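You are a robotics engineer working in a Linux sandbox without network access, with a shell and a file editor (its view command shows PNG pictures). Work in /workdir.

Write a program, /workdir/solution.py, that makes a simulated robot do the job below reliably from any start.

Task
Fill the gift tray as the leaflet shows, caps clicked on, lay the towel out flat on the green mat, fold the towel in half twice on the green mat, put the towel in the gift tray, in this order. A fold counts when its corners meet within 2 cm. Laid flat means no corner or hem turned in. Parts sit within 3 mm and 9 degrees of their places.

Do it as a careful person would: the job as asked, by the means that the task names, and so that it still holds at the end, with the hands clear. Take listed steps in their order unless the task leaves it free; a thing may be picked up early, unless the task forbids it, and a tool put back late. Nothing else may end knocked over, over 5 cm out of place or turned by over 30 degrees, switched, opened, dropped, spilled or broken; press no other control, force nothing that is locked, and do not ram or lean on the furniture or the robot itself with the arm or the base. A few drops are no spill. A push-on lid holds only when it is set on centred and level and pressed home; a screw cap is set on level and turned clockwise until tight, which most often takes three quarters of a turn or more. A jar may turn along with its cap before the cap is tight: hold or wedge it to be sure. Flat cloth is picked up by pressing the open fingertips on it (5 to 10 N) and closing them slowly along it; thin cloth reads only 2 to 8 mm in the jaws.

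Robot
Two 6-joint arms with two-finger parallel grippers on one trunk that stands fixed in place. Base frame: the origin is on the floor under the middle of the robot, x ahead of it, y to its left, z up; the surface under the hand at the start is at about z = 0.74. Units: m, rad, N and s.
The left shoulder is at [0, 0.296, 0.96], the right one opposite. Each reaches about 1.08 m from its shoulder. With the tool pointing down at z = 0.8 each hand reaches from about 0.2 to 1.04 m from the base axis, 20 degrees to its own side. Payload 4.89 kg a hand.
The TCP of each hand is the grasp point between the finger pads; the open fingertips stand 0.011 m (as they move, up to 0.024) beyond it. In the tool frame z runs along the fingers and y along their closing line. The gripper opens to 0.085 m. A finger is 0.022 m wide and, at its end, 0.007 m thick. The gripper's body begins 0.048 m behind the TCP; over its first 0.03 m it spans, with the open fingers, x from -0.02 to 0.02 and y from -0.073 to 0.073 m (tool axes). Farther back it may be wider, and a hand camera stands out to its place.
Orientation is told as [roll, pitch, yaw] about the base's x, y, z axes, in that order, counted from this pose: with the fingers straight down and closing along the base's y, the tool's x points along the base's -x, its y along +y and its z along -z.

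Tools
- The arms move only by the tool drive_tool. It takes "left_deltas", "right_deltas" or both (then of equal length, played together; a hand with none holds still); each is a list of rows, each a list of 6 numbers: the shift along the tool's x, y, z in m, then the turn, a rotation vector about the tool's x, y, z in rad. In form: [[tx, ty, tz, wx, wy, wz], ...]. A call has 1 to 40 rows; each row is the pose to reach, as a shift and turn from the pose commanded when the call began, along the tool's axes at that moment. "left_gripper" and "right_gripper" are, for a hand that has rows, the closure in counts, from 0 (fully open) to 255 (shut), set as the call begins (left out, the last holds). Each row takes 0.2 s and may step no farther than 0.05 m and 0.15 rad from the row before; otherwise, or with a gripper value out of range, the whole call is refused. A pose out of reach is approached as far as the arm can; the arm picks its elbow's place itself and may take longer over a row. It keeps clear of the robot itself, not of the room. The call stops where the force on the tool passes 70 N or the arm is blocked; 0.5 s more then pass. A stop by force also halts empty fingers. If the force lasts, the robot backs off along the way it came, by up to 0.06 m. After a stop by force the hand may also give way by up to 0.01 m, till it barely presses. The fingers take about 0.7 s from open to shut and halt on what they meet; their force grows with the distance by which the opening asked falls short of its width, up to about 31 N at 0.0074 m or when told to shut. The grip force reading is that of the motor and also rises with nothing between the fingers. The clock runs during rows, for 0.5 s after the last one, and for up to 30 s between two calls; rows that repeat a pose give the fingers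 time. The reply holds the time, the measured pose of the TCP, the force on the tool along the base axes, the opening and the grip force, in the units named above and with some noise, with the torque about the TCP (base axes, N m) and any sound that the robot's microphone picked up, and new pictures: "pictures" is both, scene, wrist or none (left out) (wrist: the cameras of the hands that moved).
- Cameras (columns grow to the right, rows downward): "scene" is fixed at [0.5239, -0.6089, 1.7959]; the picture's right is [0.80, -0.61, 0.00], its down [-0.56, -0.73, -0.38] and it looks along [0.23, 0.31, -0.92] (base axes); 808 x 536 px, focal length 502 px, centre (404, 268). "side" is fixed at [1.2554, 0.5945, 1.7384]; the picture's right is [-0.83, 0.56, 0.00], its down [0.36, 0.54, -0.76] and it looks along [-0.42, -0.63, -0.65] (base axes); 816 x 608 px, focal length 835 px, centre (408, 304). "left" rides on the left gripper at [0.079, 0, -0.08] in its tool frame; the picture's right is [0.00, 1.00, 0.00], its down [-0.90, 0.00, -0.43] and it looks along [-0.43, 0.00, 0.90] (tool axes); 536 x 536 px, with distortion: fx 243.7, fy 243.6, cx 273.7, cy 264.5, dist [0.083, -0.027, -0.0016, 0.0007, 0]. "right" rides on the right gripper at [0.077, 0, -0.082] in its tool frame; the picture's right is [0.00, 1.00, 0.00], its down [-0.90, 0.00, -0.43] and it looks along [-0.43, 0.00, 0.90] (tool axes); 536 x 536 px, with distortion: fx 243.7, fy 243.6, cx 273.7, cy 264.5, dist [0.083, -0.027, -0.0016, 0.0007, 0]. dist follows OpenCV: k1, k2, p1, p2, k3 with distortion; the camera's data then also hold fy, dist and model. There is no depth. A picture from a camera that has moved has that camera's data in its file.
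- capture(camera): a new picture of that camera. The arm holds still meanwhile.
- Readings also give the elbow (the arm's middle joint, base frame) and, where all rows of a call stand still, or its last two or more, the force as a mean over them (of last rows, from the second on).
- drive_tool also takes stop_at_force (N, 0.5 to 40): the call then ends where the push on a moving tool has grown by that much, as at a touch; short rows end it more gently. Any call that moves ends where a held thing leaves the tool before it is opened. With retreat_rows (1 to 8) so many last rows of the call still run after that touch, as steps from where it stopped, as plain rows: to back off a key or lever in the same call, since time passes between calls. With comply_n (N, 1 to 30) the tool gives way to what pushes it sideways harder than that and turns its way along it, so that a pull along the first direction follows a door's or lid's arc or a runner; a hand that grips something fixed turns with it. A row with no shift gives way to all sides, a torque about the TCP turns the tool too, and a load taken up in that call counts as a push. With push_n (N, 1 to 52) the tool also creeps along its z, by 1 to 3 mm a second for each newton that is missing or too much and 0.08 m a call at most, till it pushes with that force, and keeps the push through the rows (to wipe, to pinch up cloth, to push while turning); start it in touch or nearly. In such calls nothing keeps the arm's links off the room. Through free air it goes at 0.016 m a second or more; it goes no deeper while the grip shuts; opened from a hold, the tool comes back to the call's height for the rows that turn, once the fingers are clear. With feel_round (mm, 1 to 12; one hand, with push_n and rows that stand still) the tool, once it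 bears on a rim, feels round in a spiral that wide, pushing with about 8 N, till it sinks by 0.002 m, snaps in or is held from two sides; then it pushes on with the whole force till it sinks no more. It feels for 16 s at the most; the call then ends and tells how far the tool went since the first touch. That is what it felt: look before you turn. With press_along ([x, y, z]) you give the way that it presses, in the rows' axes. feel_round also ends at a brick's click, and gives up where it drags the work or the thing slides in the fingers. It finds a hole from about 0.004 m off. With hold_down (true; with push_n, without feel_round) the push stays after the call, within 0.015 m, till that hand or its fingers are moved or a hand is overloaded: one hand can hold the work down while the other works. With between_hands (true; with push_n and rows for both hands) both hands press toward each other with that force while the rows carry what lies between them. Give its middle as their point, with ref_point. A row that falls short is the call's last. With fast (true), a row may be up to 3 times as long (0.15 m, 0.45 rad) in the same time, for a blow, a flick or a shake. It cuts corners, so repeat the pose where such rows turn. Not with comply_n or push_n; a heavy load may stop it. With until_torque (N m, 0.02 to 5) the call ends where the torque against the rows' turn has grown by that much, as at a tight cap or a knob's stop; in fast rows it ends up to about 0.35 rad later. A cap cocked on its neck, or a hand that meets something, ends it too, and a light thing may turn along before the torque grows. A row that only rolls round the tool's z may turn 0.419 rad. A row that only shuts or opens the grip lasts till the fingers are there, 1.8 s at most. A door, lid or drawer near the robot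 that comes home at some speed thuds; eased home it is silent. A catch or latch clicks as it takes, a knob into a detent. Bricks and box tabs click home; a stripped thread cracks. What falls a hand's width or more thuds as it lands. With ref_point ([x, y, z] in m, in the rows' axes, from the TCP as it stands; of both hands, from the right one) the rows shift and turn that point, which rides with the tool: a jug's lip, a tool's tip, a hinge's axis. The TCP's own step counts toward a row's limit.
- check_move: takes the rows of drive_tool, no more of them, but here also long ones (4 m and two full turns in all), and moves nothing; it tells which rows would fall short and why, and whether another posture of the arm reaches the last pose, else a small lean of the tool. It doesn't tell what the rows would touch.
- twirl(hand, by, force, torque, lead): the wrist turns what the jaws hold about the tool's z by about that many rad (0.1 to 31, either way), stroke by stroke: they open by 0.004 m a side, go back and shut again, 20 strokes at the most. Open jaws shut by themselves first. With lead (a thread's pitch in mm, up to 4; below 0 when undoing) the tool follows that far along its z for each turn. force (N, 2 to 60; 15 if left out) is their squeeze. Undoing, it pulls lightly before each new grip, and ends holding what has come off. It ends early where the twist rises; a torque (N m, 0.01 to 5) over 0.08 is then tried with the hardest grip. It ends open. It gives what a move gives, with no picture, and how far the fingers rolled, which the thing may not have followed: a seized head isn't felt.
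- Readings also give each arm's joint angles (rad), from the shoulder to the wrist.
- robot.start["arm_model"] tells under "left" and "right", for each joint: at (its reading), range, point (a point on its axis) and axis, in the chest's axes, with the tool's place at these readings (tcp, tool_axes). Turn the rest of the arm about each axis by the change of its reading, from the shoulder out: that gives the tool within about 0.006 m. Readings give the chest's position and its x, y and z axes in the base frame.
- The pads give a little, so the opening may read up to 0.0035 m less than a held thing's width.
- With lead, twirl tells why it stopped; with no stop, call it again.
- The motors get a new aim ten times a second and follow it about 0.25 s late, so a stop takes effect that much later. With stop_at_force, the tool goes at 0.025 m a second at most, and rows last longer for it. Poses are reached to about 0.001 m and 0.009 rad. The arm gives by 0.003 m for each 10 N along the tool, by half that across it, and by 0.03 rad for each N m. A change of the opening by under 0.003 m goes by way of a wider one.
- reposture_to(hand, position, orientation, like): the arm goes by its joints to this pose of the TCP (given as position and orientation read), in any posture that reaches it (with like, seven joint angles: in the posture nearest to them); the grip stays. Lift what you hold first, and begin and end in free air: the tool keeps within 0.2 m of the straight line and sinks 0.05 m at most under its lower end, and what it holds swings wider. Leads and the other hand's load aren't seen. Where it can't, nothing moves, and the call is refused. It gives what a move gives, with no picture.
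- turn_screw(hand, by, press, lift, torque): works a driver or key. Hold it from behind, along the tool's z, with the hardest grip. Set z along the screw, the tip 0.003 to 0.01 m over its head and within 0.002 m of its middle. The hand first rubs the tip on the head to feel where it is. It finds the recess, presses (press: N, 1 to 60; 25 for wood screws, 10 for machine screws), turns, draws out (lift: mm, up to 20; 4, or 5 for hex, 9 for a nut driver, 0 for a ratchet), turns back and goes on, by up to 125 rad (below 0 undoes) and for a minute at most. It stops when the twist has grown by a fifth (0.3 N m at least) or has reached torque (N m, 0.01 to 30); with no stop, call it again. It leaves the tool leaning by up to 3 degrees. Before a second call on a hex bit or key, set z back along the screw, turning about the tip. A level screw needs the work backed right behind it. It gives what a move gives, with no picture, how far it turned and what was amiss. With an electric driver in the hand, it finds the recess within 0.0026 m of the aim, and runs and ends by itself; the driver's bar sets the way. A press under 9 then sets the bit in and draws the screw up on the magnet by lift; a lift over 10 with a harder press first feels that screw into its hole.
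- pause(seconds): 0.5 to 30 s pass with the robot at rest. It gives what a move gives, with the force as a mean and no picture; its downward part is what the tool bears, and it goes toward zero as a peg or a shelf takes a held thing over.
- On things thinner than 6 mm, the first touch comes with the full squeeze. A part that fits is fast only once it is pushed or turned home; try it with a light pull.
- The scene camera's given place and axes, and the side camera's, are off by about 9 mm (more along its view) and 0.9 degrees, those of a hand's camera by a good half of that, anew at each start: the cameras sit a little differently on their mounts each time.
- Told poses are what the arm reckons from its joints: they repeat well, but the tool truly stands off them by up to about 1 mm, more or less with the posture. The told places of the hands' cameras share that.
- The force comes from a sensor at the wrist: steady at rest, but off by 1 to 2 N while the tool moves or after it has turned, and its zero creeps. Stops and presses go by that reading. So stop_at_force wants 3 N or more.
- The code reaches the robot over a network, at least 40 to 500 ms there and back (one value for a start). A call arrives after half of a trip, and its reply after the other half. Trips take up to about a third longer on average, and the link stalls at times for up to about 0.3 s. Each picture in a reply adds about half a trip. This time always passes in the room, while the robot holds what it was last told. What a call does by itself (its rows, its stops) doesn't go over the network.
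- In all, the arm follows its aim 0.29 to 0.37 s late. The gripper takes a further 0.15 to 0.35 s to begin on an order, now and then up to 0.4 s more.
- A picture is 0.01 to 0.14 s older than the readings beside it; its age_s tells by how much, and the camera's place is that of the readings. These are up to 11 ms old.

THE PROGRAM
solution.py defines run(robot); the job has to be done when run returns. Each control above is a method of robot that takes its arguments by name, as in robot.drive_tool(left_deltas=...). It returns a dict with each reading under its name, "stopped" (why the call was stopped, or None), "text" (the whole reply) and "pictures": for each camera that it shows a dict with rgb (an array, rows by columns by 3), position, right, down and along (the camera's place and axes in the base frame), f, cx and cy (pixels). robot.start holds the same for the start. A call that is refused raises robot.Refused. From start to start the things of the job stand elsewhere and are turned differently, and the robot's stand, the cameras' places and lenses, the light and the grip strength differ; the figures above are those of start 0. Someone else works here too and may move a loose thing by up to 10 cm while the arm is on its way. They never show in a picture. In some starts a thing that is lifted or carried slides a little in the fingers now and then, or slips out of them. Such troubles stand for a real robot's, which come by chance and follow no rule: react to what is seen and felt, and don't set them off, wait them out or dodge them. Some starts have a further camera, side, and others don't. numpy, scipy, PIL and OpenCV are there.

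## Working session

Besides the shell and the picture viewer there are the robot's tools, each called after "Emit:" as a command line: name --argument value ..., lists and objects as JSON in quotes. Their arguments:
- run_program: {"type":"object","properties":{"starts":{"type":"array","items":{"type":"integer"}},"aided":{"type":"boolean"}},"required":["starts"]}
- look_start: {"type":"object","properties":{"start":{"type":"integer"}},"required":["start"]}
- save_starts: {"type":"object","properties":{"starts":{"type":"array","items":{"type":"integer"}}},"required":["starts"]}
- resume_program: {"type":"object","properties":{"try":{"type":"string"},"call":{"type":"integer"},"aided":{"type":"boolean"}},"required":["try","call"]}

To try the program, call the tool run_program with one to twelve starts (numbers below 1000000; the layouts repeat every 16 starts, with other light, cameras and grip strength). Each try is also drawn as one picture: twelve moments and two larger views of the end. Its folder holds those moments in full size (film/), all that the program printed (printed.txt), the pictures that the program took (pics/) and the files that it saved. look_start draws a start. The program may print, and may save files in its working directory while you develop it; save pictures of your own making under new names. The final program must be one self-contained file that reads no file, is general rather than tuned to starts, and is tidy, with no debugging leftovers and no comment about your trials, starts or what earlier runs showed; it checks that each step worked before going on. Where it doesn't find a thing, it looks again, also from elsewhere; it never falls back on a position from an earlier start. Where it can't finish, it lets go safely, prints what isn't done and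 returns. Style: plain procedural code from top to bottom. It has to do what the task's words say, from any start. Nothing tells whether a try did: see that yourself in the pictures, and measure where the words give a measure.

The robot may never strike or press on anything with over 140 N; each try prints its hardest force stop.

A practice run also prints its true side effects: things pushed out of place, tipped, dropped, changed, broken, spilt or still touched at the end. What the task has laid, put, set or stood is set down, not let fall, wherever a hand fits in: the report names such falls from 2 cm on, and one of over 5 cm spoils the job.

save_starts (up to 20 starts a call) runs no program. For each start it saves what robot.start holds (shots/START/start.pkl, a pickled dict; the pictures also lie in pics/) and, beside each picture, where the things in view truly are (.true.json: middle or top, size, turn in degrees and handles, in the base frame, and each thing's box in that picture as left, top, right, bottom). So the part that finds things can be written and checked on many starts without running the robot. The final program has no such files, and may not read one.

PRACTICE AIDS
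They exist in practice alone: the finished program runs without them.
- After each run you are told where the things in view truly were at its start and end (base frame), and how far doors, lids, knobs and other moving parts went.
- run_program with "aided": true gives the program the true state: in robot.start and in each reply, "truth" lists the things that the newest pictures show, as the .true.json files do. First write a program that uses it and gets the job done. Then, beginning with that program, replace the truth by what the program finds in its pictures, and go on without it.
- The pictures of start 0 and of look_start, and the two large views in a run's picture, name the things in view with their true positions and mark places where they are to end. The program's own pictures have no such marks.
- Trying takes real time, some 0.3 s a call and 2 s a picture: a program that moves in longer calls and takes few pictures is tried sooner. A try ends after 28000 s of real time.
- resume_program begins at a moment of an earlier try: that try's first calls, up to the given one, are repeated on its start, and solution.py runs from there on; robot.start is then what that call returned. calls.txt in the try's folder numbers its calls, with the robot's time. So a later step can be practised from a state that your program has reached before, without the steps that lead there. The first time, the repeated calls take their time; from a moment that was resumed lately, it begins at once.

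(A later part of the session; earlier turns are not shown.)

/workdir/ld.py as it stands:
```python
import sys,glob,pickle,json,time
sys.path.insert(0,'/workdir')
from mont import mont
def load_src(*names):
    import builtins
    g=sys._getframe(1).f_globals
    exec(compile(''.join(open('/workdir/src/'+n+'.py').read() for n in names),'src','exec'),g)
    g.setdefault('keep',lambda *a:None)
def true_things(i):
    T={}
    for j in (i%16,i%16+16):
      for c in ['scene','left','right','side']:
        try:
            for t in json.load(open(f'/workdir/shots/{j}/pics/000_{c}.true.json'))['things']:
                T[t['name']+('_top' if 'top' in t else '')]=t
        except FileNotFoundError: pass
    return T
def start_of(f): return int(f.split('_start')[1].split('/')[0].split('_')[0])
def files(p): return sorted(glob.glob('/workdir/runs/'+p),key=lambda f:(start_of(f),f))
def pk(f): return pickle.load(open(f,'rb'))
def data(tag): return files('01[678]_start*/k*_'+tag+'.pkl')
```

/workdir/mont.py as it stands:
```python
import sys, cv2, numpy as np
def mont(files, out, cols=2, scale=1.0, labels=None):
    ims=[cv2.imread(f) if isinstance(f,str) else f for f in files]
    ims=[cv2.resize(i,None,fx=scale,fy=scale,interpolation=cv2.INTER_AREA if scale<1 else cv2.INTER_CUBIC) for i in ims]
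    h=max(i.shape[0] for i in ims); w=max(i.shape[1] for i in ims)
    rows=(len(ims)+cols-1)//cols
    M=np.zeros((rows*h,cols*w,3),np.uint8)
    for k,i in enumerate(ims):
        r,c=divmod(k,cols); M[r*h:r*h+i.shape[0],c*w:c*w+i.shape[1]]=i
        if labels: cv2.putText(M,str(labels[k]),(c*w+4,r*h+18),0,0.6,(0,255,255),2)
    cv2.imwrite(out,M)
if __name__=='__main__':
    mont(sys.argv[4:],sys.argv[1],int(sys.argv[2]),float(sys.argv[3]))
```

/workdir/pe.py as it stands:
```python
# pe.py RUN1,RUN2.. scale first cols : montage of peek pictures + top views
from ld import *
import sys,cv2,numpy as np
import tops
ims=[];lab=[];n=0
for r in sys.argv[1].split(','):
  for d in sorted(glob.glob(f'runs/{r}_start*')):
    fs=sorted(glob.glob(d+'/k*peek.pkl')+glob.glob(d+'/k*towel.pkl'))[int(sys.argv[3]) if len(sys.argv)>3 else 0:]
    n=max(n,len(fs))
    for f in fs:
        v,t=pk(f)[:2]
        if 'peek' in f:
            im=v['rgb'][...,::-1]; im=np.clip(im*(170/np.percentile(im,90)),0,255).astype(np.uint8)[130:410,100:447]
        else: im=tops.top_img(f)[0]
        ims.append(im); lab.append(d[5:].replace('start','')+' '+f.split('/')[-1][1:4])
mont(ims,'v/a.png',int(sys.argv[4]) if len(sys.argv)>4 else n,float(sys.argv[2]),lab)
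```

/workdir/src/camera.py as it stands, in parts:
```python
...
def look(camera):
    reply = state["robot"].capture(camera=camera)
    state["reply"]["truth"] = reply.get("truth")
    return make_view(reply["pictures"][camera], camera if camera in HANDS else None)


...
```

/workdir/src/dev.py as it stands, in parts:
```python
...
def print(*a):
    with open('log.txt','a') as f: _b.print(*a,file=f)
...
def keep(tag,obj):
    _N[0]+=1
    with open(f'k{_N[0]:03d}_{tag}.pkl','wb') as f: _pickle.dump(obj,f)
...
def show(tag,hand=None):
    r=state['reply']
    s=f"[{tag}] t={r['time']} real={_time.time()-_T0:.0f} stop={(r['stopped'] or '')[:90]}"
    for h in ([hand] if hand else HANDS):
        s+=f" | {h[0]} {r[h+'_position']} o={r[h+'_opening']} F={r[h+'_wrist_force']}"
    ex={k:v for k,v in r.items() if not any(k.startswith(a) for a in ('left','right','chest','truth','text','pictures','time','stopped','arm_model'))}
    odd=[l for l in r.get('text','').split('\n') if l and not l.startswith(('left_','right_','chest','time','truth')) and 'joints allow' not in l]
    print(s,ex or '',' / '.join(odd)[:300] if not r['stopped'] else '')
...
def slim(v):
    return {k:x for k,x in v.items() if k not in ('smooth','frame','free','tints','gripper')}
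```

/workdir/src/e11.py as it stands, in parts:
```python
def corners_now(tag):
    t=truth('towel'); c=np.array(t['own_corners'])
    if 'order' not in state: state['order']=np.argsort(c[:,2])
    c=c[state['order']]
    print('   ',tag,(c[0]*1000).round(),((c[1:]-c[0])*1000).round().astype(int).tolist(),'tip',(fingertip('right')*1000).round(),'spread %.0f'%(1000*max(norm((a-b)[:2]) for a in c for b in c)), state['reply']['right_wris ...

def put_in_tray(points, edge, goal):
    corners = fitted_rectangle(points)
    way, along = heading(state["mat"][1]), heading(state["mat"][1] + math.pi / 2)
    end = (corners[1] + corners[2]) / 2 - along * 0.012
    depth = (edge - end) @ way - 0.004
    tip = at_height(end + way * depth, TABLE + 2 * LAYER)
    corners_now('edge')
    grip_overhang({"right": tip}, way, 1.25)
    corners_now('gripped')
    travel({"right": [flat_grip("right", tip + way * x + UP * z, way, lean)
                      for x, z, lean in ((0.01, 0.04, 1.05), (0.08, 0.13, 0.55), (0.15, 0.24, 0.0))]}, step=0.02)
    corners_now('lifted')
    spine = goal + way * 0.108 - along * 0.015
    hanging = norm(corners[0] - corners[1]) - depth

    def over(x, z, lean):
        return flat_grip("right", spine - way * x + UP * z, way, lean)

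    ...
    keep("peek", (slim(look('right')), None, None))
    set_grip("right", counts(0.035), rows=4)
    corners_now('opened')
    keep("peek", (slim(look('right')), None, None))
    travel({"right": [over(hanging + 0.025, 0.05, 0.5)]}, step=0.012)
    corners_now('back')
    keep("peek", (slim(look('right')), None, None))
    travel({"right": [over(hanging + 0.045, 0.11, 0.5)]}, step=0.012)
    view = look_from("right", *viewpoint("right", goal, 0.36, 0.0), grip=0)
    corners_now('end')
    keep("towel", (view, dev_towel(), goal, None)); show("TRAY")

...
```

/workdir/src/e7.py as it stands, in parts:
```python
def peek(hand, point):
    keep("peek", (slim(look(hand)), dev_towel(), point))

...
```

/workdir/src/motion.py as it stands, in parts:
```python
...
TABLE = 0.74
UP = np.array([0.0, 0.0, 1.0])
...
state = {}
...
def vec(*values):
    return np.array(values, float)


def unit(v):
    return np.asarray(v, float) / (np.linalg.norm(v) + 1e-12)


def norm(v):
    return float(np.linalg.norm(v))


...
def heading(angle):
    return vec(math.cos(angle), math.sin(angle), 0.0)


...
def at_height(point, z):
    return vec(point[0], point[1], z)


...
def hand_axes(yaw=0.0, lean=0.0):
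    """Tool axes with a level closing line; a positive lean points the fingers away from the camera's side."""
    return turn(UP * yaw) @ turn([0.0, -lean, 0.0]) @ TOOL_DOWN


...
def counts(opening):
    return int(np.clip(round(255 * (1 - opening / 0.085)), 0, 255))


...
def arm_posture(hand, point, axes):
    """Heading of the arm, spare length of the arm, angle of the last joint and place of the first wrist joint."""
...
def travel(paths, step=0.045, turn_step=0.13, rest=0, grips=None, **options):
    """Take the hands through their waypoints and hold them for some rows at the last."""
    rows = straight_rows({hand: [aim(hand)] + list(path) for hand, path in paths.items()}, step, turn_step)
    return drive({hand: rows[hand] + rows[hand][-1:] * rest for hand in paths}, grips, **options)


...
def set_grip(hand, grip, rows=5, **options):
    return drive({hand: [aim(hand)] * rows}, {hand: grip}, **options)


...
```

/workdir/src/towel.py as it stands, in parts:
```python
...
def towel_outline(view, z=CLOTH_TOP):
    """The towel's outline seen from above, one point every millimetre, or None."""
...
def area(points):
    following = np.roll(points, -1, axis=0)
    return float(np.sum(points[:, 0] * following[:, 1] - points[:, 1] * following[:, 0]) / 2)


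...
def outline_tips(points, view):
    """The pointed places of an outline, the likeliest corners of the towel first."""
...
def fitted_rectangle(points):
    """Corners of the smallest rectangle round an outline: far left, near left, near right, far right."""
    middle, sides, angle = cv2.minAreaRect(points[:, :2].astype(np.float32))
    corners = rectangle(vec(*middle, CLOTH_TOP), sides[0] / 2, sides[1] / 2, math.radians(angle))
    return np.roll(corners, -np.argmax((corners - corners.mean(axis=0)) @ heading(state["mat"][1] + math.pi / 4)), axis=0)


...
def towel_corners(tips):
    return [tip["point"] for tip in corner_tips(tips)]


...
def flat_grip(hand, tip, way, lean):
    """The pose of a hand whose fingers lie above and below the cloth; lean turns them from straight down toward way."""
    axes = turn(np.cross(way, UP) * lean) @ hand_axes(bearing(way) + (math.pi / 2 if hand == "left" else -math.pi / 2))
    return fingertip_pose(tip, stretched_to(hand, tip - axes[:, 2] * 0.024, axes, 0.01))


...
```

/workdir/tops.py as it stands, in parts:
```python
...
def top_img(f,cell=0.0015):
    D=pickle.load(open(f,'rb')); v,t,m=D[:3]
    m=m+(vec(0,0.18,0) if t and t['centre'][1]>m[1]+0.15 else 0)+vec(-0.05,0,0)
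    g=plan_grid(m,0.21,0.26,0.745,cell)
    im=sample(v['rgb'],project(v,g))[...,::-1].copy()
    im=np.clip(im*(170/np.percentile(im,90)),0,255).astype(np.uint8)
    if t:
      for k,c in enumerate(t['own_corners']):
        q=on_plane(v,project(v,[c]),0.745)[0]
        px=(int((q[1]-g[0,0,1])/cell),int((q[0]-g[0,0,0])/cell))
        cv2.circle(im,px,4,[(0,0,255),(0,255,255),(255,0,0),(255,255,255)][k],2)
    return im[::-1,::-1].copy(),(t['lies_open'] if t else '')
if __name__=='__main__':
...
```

```bash
cd /workdir; grep -v towel runs/045_start7/log.txt | cut -c1-200; python pe.py 045 1.0 0 6
```

```text
resume 329.3 329.3 7
    edge [ 554. -180.  737.] [[-4, 4, 12], [-2, 7, 19], [0, 3, 27]] tip [ 676. -109.  964.] spread 7 [0.7, -0.6, -0.2]
[before] t=335.6 real=895 stop= | l [0.4192, 0.4204, 1.0572] o=0.03 F=[-3.5, -1.0, 1.2] | r [0.5134, -0.1211, 0.759] o=0.0684 F=[0.9, -0.6, -0.4]  
[gripped] t=340.2 real=913 stop= | l [0.4192, 0.4203, 1.0571] o=0.03 F=[-3.1, -0.7, 0.6] | r [0.5433, -0.1213, 0.7587] o=0.0088 F=[0.0, -0.4, 0.8]  
    gripped [ 552. -179.  745.] [[-1, 4, 10], [2, 7, 17], [4, 4, 26]] tip [ 566. -121.  752.] spread 7 [0.0, -0.4, 0.8]
    lifted [ 702. -176. 1001.] [[10, 1, 3], [22, 5, 4], [33, 4, 6]] tip [ 716. -121.  992.] spread 33 [-2.1, -3.3, -0.4]
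    mid [ 704. -514.  816.] [[7, 0, 5], [19, 4, 12], [28, 1, 20]] tip [ 723. -459.  816.] spread 28 [-1.1, -2.1, 1.0]
    laid [ 652. -511.  767.] [[12, -3, 9], [21, 1, 15], [26, -3, 22]] tip [ 674. -459.  770.] spread 26 [-0.1, -1.9, 0.2]
    opened [ 642. -508.  758.] [[16, -5, 11], [18, -2, 17], [26, -7, 20]] tip [ 674. -459.  770.] spread 27 [-1.3, -1.3, -0.4]
    back [ 639. -509.  749.] [[15, -4, 7], [16, 0, 13], [25, -6, 20]] tip [ 643. -459.  796.] spread 26 [-1.1, -1.6, 0.0]
    end [ 639. -509.  749.] [[15, -4, 7], [16, 0, 13], [25, -6, 20]] tip [ 796. -444.  999.] spread 26 [-2.7, 1.1, 0.6]
[TRAY] t=368.2 real=1077 stop= | l [0.4193, 0.4204, 1.0571] o=0.03 F=[-3.3, -0.6, 0.9] | r [0.7952, -0.4438, 1.0222] o=0.0852 F=[-2.7, 1.1, 0.6]  
```

View /workdir/v/a.png

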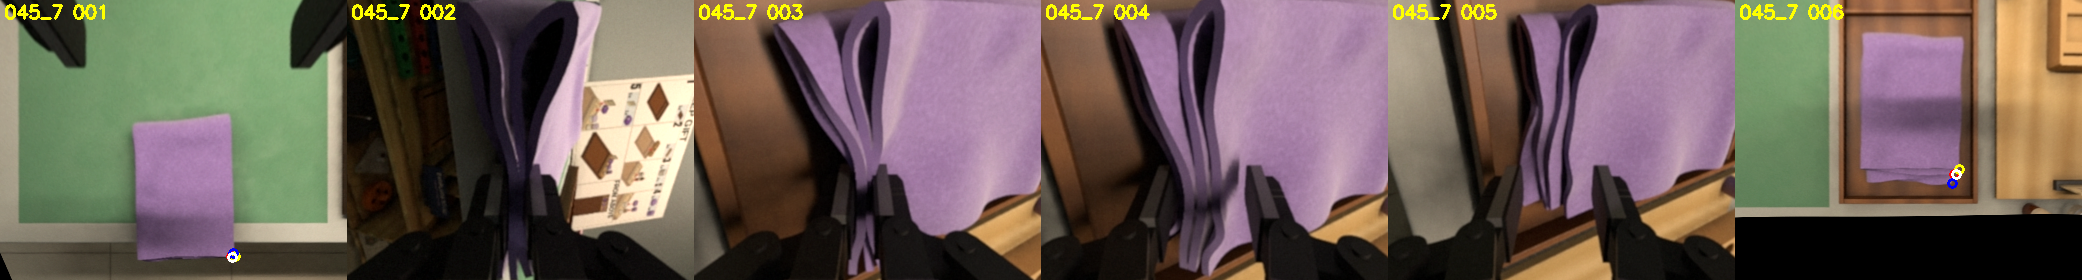

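```bash
cd /workdir && python - <<'E'
s=open('src/e11.py').read()
a=s.index('    travel({"right": [flat_grip("right", tip + way * x'); b=s.index('    view = look_from')
s=s[:a]+'''    lean = 1.2
    travel({"right": [flat_grip("right", tip + way * x + UP * z, way, lean)
                      for x, z in ((0.01, 0.04), (0.06, 0.13), (0.13, 0.24))]}, step=0.02)
    corners_now('lifted'); show('lifted','right')
    hanging = norm(corners[0] - corners[1]) - depth

    def over(x, z):
        return flat_grip("right", goal - along * 0.015 + way * x + UP * z, way, lean)

    travel({"right": [over(0.065, hanging + 0.06)]}, step=0.02, rest=5)
    corners_now('above'); show('above','right'); keep("peek", (slim(look('scene')), None, None))
    travel({"right": [over(0.07, hanging - 0.01), over(0.04, hanging - 0.05), over(-0.03, 0.085), over(-0.07, 0.058)]}, step=0.012, rest=2)
    corners_now('laid'); show('laid','right')
    keep("peek", (slim(look('right')), None, None))
    set_grip("right", counts(0.03), rows=4)
    corners_now('opened')
    keep("peek", (slim(look('right')), None, None))
    travel({"right": [over(-0.11, 0.062)]}, step=0.012)
    corners_now('back'); show('back','right')
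    keep("peek", (slim(look('right')), None, None))
    travel({"right": [over(-0.11, 0.12)]}, step=0.02)
'''+s[b:]
open('src/e11.py','w').write(s)
E
./build.sh motion.py camera.py shapes.py towel.py dev.py rs.py e11.py
```

```text
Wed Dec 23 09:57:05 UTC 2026
TWICE put_in_tray
```

Emit:
resume_program --try "044_start7" --call 116 --aided true

```text
start 7: the program ran to its end; ended at 367 s after 16 calls; force stops 0; side effects: none; picture: runs/046_start7/film.png
truly, at the start (base frame, m): cork insert middle [0.895, -0.677, 0.767], turned -1.0 degrees; mist bottle middle [0.594, -0.63, 0.78], turned -131.0 degrees; balm tin middle [0.59, -0.694, 0.756], turned -3.0 degrees; gift case middle [0.827, -0.753, 0.749], turned -89.0 degrees; gift card middle [0.637, -0.685, 0.777], turned -180.0 degrees; mist cap middle [0.924, -0.588, 0.762], turned -155.0 degrees; balm lid middle [0.754, -0.78, 0.746], turned 58.0 degrees; towel middle [0.804, -0.105, 0.76], its own corners [[0.706, -0.102, 0.77], [0.714, -0.018, 0.743], [0.761, -0.036, 0.752], [0.811, -0.228, 0.75]], 27% lying open; green mat top [0.775, -0.09, 0.74], turned 90.0 degrees; gift tray top [0.753, -0.445, 0.746], turned -90.0 degrees
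truly, at the end (base frame, m): cork insert middle [0.895, -0.677, 0.767], turned -1.0 degrees; mist bottle middle [0.594, -0.63, 0.78], turned -131.0 degrees; balm tin middle [0.59, -0.694, 0.756], turned -3.0 degrees; gift case middle [0.827, -0.753, 0.749], turned -89.0 degrees; gift card middle [0.637, -0.685, 0.777], turned -180.0 degrees; mist cap middle [0.924, -0.588, 0.762], turned -155.0 degrees; balm lid middle [0.754, -0.78, 0.746], turned 58.0 degrees; towel middle [0.753, -0.449, 0.76], its own corners [[0.652, -0.505, 0.762], [0.657, -0.51, 0.77], [0.648, -0.51, 0.749], [0.643, -0.503, 0.757]], 26% lying open; green mat top [0.775, -0.09, 0.74], turned 90.0 degrees; gift tray top [0.753, -0.445, 0.746], turned -90.0 degrees; gift tray middle [0.785, -0.445, 0.752], turned -90.0 degrees; gift board middle [0.785, -0.65, 0.75], turned -180.0 degrees; gift leaflet middle [1.079, -0.369, 0.873], turned -88.0 degrees
```

```bash
cd /workdir; grep -v towel runs/046_start7/log.txt | cut -c1-260; python pe.py 046 1.0 2 6
```

```text
resume 329.3 329.3 7
    edge [ 554. -180.  737.] [[-4, 4, 12], [-2, 7, 19], [0, 3, 27]] tip [ 676. -109.  964.] spread 7 [0.2, -0.4, 0.0]
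[before] t=335.6 real=22 stop= | l [0.4192, 0.4203, 1.0572] o=0.03 F=[-3.4, -0.5, 1.0] | r [0.5135, -0.1209, 0.7588] o=0.0684 F=[0.9, -0.9, 0.1]  
[gripped] t=340.1 real=39 stop= | l [0.4192, 0.4203, 1.0571] o=0.03 F=[-3.1, -0.9, 1.1] | r [0.5432, -0.1208, 0.7593] o=0.0088 F=[0.2, -0.3, 0.8]  
    gripped [ 553. -179.  746.] [[-2, 4, 9], [1, 6, 16], [3, 4, 26]] tip [ 566. -121.  752.] spread 6 [0.2, -0.3, 0.8]
    lifted [ 667. -169.  976.] [[14, -6, 17], [18, -3, 27], [22, -5, 37]] tip [ 696. -121.  992.] spread 23 [0.0, -0.2, -0.9]
[lifted] t=344.4 real=73 stop= | r [0.6736, -0.1207, 1.0001] o=0.0088 F=[0.0, -0.2, -0.9]  
    above [ 798. -514.  990.] [[6, 0, 11], [10, 4, 21], [13, 1, 30]] tip [ 818. -459.  999.] spread 13 [0.1, 0.2, -0.3]
[above] t=349.7 real=106 stop= | r [0.7964, -0.4592, 1.0071] o=0.0088 F=[0.1, 0.2, -0.3]  
    laid [ 660. -509.  786.] [[9, -5, 18], [13, -2, 29], [16, -4, 39]] tip [ 683. -459.  804.] spread 16 [0.0, -0.1, 0.0]
[laid] t=355.9 real=144 stop= | r [0.662, -0.4592, 0.8121] o=0.0088 F=[0.0, -0.1, 0.0]  
    opened [ 654. -508.  773.] [[7, -2, 17], [9, 0, 24], [13, -5, 31]] tip [ 683. -459.  804.] spread 14 [0.0, -0.2, -0.2]
    back [ 648. -510.  749.] [[-5, 7, 8], [4, 5, 13], [9, 0, 21]] tip [ 643. -459.  808.] spread 16 [0.3, -0.1, -0.6]
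[back] t=360.3 real=171 stop= | r [0.6215, -0.4592, 0.8161] o=0.0296 F=[0.3, -0.1, -0.6]  
    end [ 648. -510.  749.] [[-5, 7, 8], [4, 5, 13], [9, 0, 21]] tip [ 796. -444.  999.] spread 16 [-1.1, 0.9, 0.1]
[TRAY] t=366.4 real=183 stop= | l [0.4193, 0.4204, 1.0571] o=0.03 F=[-3.4, -0.8, 0.9] | r [0.7957, -0.4439, 1.0224] o=0.0852 F=[-1.1, 0.9, 0.1]  
```

View /workdir/v/a.png

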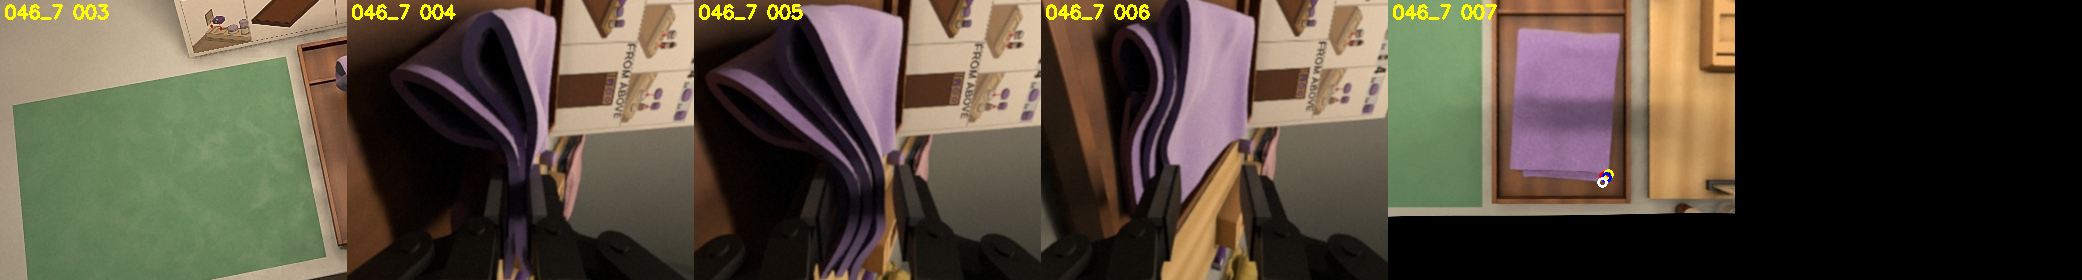

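```bash
cd /workdir && python - <<'E'
import sys; sys.path.insert(0,'/workdir')
from ld import *
import tops,numpy as np,cv2,re
load_src('motion','camera','towel')
ims=[];lab=[]
for s in (0,4,5,7,10,12,14,15,22,25,27,29):
    fs=sorted(glob.glob(f'/workdir/runs/044_start{s}/k*peek.pkl')+glob.glob(f'/workdir/runs/044_start{s}/k*towel.pkl'))[-13:]
    v,t,m,pts=pk(fs[0]); state['mat']=(m,0.0)
    est=np.array(towel_corners(outline_tips(pts,v)))
    def order(c,ref): c=np.array(c); return [int(np.argmin(np.linalg.norm(c[:,:2]-r[:2],axis=1))) for r in ref]
    o=order(t['own_corners'],est); c0=np.array(t['own_corners'])[o]
    cg=np.array(pk(fs[1])[1]['own_corners'])[o]; cf=np.array(pk(fs[3])[1]['own_corners'])[o]; ce=np.array(pk(fs[5])[1]['own_corners'])[o]
    L,R=pk(fs[1])[0],pk(fs[2])[0]; L2,R2=pk(fs[3])[0],pk(fs[4])[0]
    f=lambda a:np.round(np.array(a)*1000).astype(int).tolist()
    for name,near,far,V,V2 in (('L',1,0,L,L2),('R',2,3,R,R2)):
        def loc(V,c): return (c-V['tool'][0])@V['tool'][1]
        print(s,name,'o',f(V['opening']),'est-true near',f((est[near]-c0[near])[:2]),'z',f(c0[near,2]-0.743),'far',f((est[far]-c0[far])[:2]),'| in hand',f(loc(V,cg[near])),f(loc(V2,cf[near])),'| far drag',f((cf[far]-c0[far])[:2]),f((ce[far]-cf[far])[:2]),'| rel',f((ce[near]-cf[near])[:2]),'| off',f((ce[near]-ce[far])[:2]))
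    if s in (4,10,14,15,22,25):
        ims.append(tops.top_img(fs[0])[0]); 
        im=L['rgb'][...,::-1]; ims.append(np.clip(im*(200/np.percentile(im,90)),0,255).astype(np.uint8)[130:410,150:400])
        ims.append(tops.top_img(fs[5])[0]); lab+=[str(s)]*3
mont(ims,'/workdir/v/a.png',6,0.85,lab)
E
```

```text
0 L o 4 est-true near [4, -5] z -9 far [-1, -3] | in hand [-28, -11, 6] [-29, -13, 5] | far drag [5, -2] [-1, -1] | rel [9, -5] | off [-4, -5]
0 R o 3 est-true near [3, 6] z -15 far [-1, 1] | in hand [-25, 0, 2] [-25, 0, 4] | far drag [1, 1] [0, -2] | rel [18, 1] | off [-4, -1]
4 L o 3 est-true near [1, -2] z -4 far [-2, -1] | in hand [-27, 0, 8] [-27, 0, 11] | far drag [0, -1] [0, 0] | rel [13, -2] | off [-15, -4]
4 R o 4 est-true near [3, 4] z -13 far [-4, 1] | in hand [-27, -3, 1] [-28, -4, 2] | far drag [2, 0] [0, 0] | rel [23, 3] | off [-2, -4]
5 L o 3 est-true near [1, -5] z -8 far [-2, 0] | in hand [-28, -6, -1] [-28, -9, 0] | far drag [1, 0] [1, -1] | rel [17, -2] | off [-2, -3]
5 R o 3 est-true near [4, 5] z -12 far [0, 2] | in hand [-27, 0, -2] [-27, 0, -2] | far drag [2, 0] [0, 0] | rel [22, 4] | off [5, 0]
7 L o 11 est-true near [3, -3] z -9 far [-2, 0] | in hand [-24, 6, 2] [-30, 0, 2] | far drag [2, 0] [0, -1] | rel [22, -7] | off [0, -6]
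7 R o 3 est-true near [2, 3] z -10 far [-3, 2] | in hand [-27, 0, 3] [-25, 0, 0] | far drag [0, 1] [0, -1] | rel [18, 0] | off [-4, -3]
10 L o 3 est-true near [4, -4] z -8 far [1, -2] | in hand [-28, 0, 2] [-28, -4, 2] | far drag [0, -3] [-1, 0] | rel [19, -2] | off [3, -2]
10 R o 4 est-true near [7, 1] z -22 far [0, 0] | in hand [-24, -2, 27] [-24, -2, 26] | far drag [6, -3] [1, 1] | rel [33, 4] | off [11, 1]
12 L o 14 est-true near [3, -4] z -8 far [-2, -2] | in hand [-26, 6, 5] [-29, -5, 2] | far drag [0, 0] [-1, -1] | rel [16, -7] | off [1, -9]
12 R o 4 est-true near [3, 5] z -12 far [-1, 2] | in hand [-26, 0, 2] [-26, 0, -1] | far drag [4, 1] [-1, -1] | rel [18, 0] | off [-4, -4]
14 L o 3 est-true near [5, -2] z -13 far [-1, 0] | in hand [-26, 1, 10] [-27, 1, 10] | far drag [0, 0] [1, 0] | rel [15, -3] | off [-9, -5]
14 R o 3 est-true near [2, 4] z -10 far [-2, 2] | in hand [-26, -1, 3] [-28, 0, 6] | far drag [0, 0] [0, 0] | rel [13, 2] | off [-11, -3]
15 L o 3 est-true near [3, -6] z -12 far [-1, -2] | in hand [-28, 10, 6] [-28, -2, 8] | far drag [0, 0] [0, -1] | rel [12, -4] | off [-8, -7]
15 R o 4 est-true near [2, 3] z -11 far [-1, -1] | in hand [-26, 0, 2] [-25, -1, 0] | far drag [1, 0] [0, -1] | rel [19, 1] | off [-2, -3]
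22 L o 12 est-true near [4, -7] z -12 far [0, -3] | in hand [-30, 11, 6] [-32, 5, 15] | far drag [3, 0] [1, 1] | rel [28, -5] | off [-5, -7]
22 R o 3 est-true near [3, 1] z -9 far [0, -1] | in hand [-26, 0, 2] [-25, -1, 6] | far drag [1, 2] [0, 1] | rel [22, 12] | off [0, 4]
25 L o 11 est-true near [4, -6] z -12 far [0, -1] | in hand [-28, 8, 2] [-31, 0, 7] | far drag [0, 0] [1, 0] | rel [25, -3] | off [1, -4]
25 R o 4 est-true near [5, 3] z -10 far [-1, 1] | in hand [-25, 0, 1] [-24, 0, -1] | far drag [0, 1] [0, 0] | rel [24, 8] | off [5, 4]
27 L o 5 est-true near [3, -6] z -10 far [-3, -1] | in hand [-23, -1, 0] [-24, -2, 0] | far drag [2, 0] [1, 0] | rel [22, 2] | off [-4, -6]
27 R o 4 est-true near [3, 3] z -10 far [-1, 2] | in hand [-27, 0, 5] [-26, 0, 8] | far drag [0, 0] [0, 1] | rel [18, 10] | off [-7, 5]
29 L o 12 est-true near [4, -4] z -10 far [-1, -1] | in hand [-25, 8, 6] [-29, 0, 2] | far drag [1, 0] [1, 0] | rel [20, -4] | off [0, -7]
29 R o 3 est-true near [4, 4] z -11 far [-2, 1] | in hand [-26, -1, 3] [-26, -1, 6] | far drag [0, 0] [0, 0] | rel [13, 2] | off [-10, -2]
```

View /workdir/v/a.png

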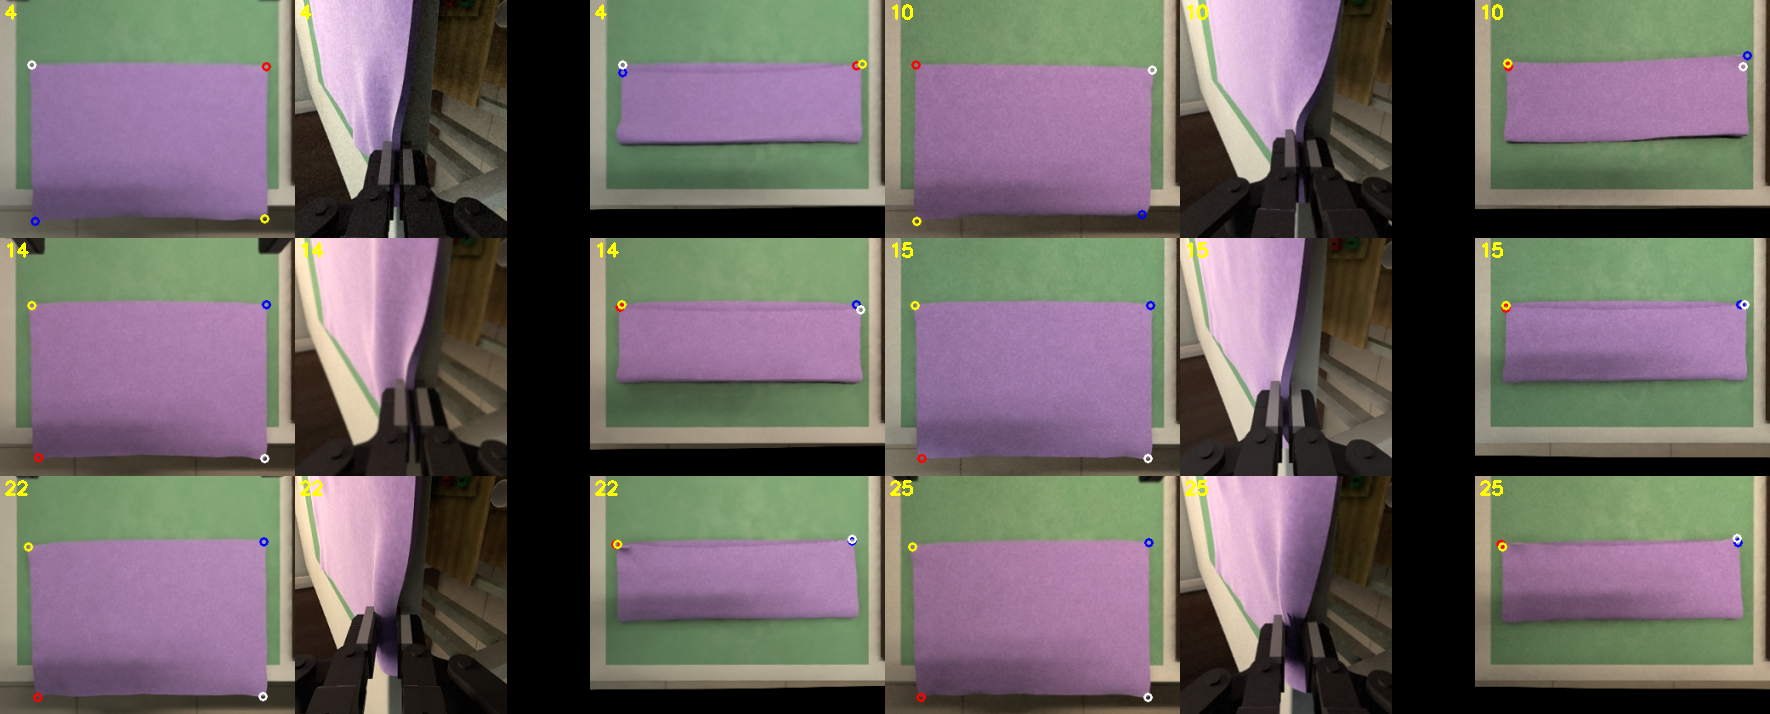

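```bash
cd /workdir && grep -c "out of reach" runs/044_*/log.txt | tr '\n' ' '; python - <<'E'
import sys; sys.path.insert(0,'/workdir')
from ld import *
import numpy as np
load_src('motion','camera','towel')
S=pk('/workdir/shots/0/start.pkl')
m=S['arm_model']['right']
print(m.keys() if isinstance(m,dict) else type(m))
for j in (m['joints'] if 'joints' in m else m): print(j)
def wrist_bend(hand,point,axes):
    direction,spare,roll,first=arm_posture(hand,point,axes)
    side=1 if hand=='left' else -1
    w=first-vec(0.06,0.42*side,0.96); d=norm(w)
    fore=math.atan2(w@heading(direction),w[2])+math.acos((d*d+0.392**2-0.425**2)/(2*d*0.392))
    link=unit(np.cross(axes[:,2],heading(direction+math.pi/2)))
    return fore, math.atan2(link[2],link@heading(direction))
print(wrist_bend('left',vec(0.5598, 0.0282, 1.0318),hand_axes()),wrist_bend('right',vec(0.5762, -0.4958, 1.0667),hand_axes()))
way=vec(1,0,0)
for p,l in (([0.5014,-0.2708,0.7704],1.1),([0.5003,-0.2699,0.7712],1.1),([0.5452,-0.2718,0.754],1.1),([0.5134,-0.1211,0.759],1.25),([0.662,-0.4592,0.8121],1.2),([0.6215,-0.4592,0.8161],1.2)):
    ax=flat_grip('right',np.array(p),way,l)[1]; r=wrist_bend('right',np.array(p),ax); print(p,l,r,sum(r))
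E
```

```text
runs/044_start0/log.txt:0 runs/044_start10/log.txt:0 runs/044_start12/log.txt:0 runs/044_start14/log.txt:0 runs/044_start15/log.txt:0 runs/044_start22/log.txt:0 runs/044_start25/log.txt:0 runs/044_start27/log.txt:0 runs/044_start29/log.txt:0 runs/044_start4/log.txt:0 runs/044_start5/log.txt:0 runs/044_start7/log.txt:0 dict_keys(['at', 'range', 'point', 'axis', 'slides', 'tcp', 'tool_axes'])
at
range
point
axis
slides
tcp
tool_axes
(1.7969867454354687, 0.0) (1.7655087427679765, 0.0)
[0.5014, -0.2708, 0.7704] 1.1 (3.6796279372684824, 1.099119714834474) 4.778747652102957
[0.5003, -0.2699, 0.7712] 1.1 (3.680207000531895, 1.09900548865819) 4.779212489190085
[0.5452, -0.2718, 0.754] 1.1 (3.551443461970118, 1.0994537110251645) 4.650897172995283
[0.5134, -0.1211, 0.759] 1.25 (3.3450979636991307, 1.1968113252890684) 4.541909288988199
[0.662, -0.4592, 0.8121] 1.2 (3.238332624195774, 1.1603974020529295) 4.398730026248703
[0.6215, -0.4592, 0.8161] 1.2 (3.3582269418070108, 1.1488549974334532) 4.507081939240464
```

```bash
cd /workdir && cat > t18.py <<'E'
import sys; sys.path.insert(0,'/workdir')
from ld import *
import numpy as np,cv2
load_src('motion','camera','towel')
def spread(c): return max(norm((a-b)[:2]) for a in c for b in c)*1000
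rows={1:[],2:[],3:[]}
for d in sorted(glob.glob('/workdir/runs/0[34][1-9]_start*')):
    if int(d.split('/')[-1][:3])<37: continue
    for f in sorted(glob.glob(d+'/k*towel.pkl')):
        v,t,m,pts=pk(f)
        if not t: continue
        c=np.array(t['own_corners']); o=t['lies_open']
        tray=pts is None and t['centre'][1]<-0.3
        mat=m+vec(0.022,0.355,0) if tray else m
        state['mat']=(at_height(mat,TABLE),0.0)
        if c[:,2].min()<0.7415 or c[:,2].max()>0.8: continue
        dd=sorted(norm((a-b)[:2]) for i,a in enumerate(c) for b in c[:i])
        if 0.45<o<0.62 and dd[1]<0.05 and dd[2]>0.36: k=1; z=TABLE+0.007; e=dd[1]*1000
        elif o<0.36 and dd[-1]<0.11: k=3 if tray else 2; z=TABLE+(0.019 if tray else 0.013); e=dd[-1]*1000
        else: continue
        p=towel_outline(v,z)
        if p is None: continue
        r=fitted_rectangle(p); s=np.sort([norm(r[0]-r[1]),norm(r[1]-r[2])])
        rows[k].append((e,f[14:].replace('_start','_').replace('_towel.pkl',''),(s*1000).round(),round(area(p)/s.prod(),3),round(area(p)*1e4)))
for k in rows:
    print('stage',k)
    for r in sorted(rows[k],key=lambda r:r[0]): print('  %.0f'%r[0],*r[1:])
E
python t18.py
```

```text
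stage 1
  5 044_5/k011 [140. 425.] 0.955 567
  6 044_7/k011 [139. 426.] 0.963 570
  6 044_0/k013 [139. 426.] 0.963 570
  6 044_25/k017 [139. 421.] 0.961 563
  7 037_4/k006 [152. 420.] 0.9 574
  8 037_1/k006 [149. 418.] 0.904 562
  8 041_2/k007 [140. 427.] 0.951 569
  8 037_5/k006 [151. 419.] 0.902 569
  8 038_9/k001 [147. 424.] 0.911 569
  9 037_12/k009 [151. 420.] 0.898 569
  9 044_22/k012 [139. 422.] 0.963 565
  9 044_27/k012 [141. 426.] 0.951 571
  9 037_0/k006 [151. 421.] 0.897 570
  9 044_12/k011 [140. 425.] 0.961 571
  10 044_29/k011 [140. 425.] 0.965 572
  11 044_15/k013 [140. 427.] 0.959 575
  11 037_6/k010 [149. 420.] 0.91 570
  11 044_10/k023 [144. 428.] 0.943 579
  11 042_2/k007 [140. 427.] 0.956 570
  11 044_14/k013 [142. 430.] 0.954 581
  13 037_14/k006 [151. 422.] 0.895 570
  13 037_2/k008 [146. 425.] 0.904 561
  13 037_7/k024 [151. 420.] 0.896 567
  13 037_8/k008 [149. 420.] 0.904 568
  14 037_3/k006 [152. 424.] 0.887 571
  14 039_2/k006 [149. 427.] 0.883 561
  15 039_1/k008 [145. 427.] 0.89 550
  16 044_4/k013 [141. 429.] 0.956 580
  16 039_4/k010 [150. 422.] 0.896 566
  17 039_12/k011 [149. 429.] 0.886 565
  18 039_0/k006 [147. 429.] 0.889 562
  18 039_3/k010 [148. 424.] 0.894 562
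  19 039_10/k009 [148. 427.] 0.886 561
  19 039_14/k006 [146. 430.] 0.896 564
  20 039_7/k006 [150. 427.] 0.89 569
  22 039_8/k008 [146. 424.] 0.9 557
  27 039_5/k006 [144. 431.] 0.907 562
  27 039_15/k006 [158. 418.] 0.858 568
stage 2
  7 044_12/k015 [144. 213.] 0.952 292
  7 044_7/k015 [146. 207.] 0.951 288
  10 042_2/k011 [145. 209.] 0.948 288
  10 044_15/k017 [145. 209.] 0.952 288
  11 044_0/k017 [143. 207.] 0.966 286
  12 044_29/k015 [146. 208.] 0.954 289
  12 044_27/k016 [154. 207.] 0.956 305
  12 044_25/k021 [150. 208.] 0.946 296
  13 044_22/k016 [148. 210.] 0.949 294
  17 039_12/k012 [140. 219.] 0.947 291
  18 044_14/k017 [147. 213.] 0.955 299
  18 044_5/k015 [156. 207.] 0.951 307
  18 039_12/k013 [140. 218.] 0.947 288
  18 039_12/k014 [113. 160.] 0.724 130
  18 039_1/k009 [141. 212.] 0.951 285
  18 044_4/k017 [146. 207.] 0.962 290
  19 039_4/k011 [142. 220.] 0.941 294
  19 039_1/k010 [143. 213.] 0.925 281
  19 039_1/k011 [126. 163.] 0.781 160
  19 039_4/k012 [147. 217.] 0.909 290
  19 044_10/k027 [151. 206.] 0.956 297
  21 039_14/k007 [148. 217.] 0.93 299
  21 037_12/k010 [141. 219.] 0.947 293
  21 039_14/k008 [153. 215.] 0.908 299
  21 039_3/k011 [142. 218.] 0.946 293
  23 038_9/k004 [143. 218.] 0.935 292
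  23 038_9/k005 [148. 218.] 0.902 291
  23 039_7/k007 [142. 220.] 0.95 297
  23 039_10/k010 [143. 218.] 0.943 294
  24 039_7/k008 [143. 221.] 0.939 296
  24 039_7/k009 [131. 171.] 0.756 169
  24 039_10/k011 [144. 219.] 0.937 295
  26 039_5/k007 [144. 214.] 0.952 293
  26 039_5/k008 [144. 214.] 0.937 288
  29 037_7/k025 [143. 224.] 0.925 296
  32 041_2/k011 [150. 219.] 0.945 310
  33 039_2/k007 [143. 221.] 0.934 294
  34 039_2/k008 [144. 220.] 0.921 292
  34 039_2/k009 [125. 166.] 0.753 157
  36 037_0/k007 [142. 224.] 0.944 300
  36 037_6/k011 [141. 222.] 0.941 294
  36 037_1/k007 [142. 224.] 0.943 300
  37 037_4/k007 [142. 224.] 0.937 297
  38 037_5/k007 [144. 224.] 0.918 295
  41 039_15/k007 [152. 220.] 0.9 300
  42 039_15/k008 [151. 218.] 0.905 298
  42 039_15/k009 [128. 171.] 0.757 166
  47 037_3/k007 [143. 228.] 0.923 302
  50 037_2/k009 [145. 231.] 0.898 301
  73 039_0/k008 [142. 225.] 0.918 293
  74 039_0/k007 [143. 227.] 0.932 302
  77 037_8/k009 [143. 222.] 0.93 295
  82 037_14/k007 [142. 227.] 0.934 300
stage 3
  14 042_2/k014 [147. 216.] 0.932 297
  16 046_7/k007 [148. 214.] 0.946 301
  17 044_10/k030 [148. 208.] 0.938 290
  19 044_22/k019 [154. 216.] 0.893 297
  20 044_4/k020 [147. 216.] 0.944 299
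  20 039_14/k009 [150. 218.] 0.89 291
  20 044_29/k018 [148. 214.] 0.924 294
  20 044_0/k020 [150. 212.] 0.907 288
  21 039_10/k012 [149. 216.] 0.902 289
  25 037_2/k012 [148. 226.] 0.907 304
  25 038_9/k010 [152. 204.] 0.911 283
  26 045_7/k006 [148. 216.] 0.942 301
  27 037_7/k028 [147. 212.] 0.923 287
  31 044_15/k020 [148. 216.] 0.929 297
  32 044_7/k018 [148. 216.] 0.937 300
  33 044_12/k018 [150. 213.] 0.905 289
  39 044_25/k024 [158. 214.] 0.907 305
  39 037_1/k010 [153. 216.] 0.863 285
  40 044_27/k019 [147. 220.] 0.921 297
  42 044_14/k020 [150. 221.] 0.921 305
  42 037_6/k014 [146. 211.] 0.922 284
  46 037_14/k010 [155. 211.] 0.882 288
  52 044_5/k018 [153. 220.] 0.907 305
  55 037_8/k012 [157. 215.] 0.862 290
  56 037_0/k010 [164. 212.] 0.855 298
  58 037_3/k010 [151. 230.] 0.86 299
  61 037_4/k010 [167. 213.] 0.838 300
  63 037_12/k013 [153. 224.] 0.882 303
  72 037_5/k010 [152. 211.] 0.863 277
  103 041_2/k014 [147. 224.] 0.881 290
```

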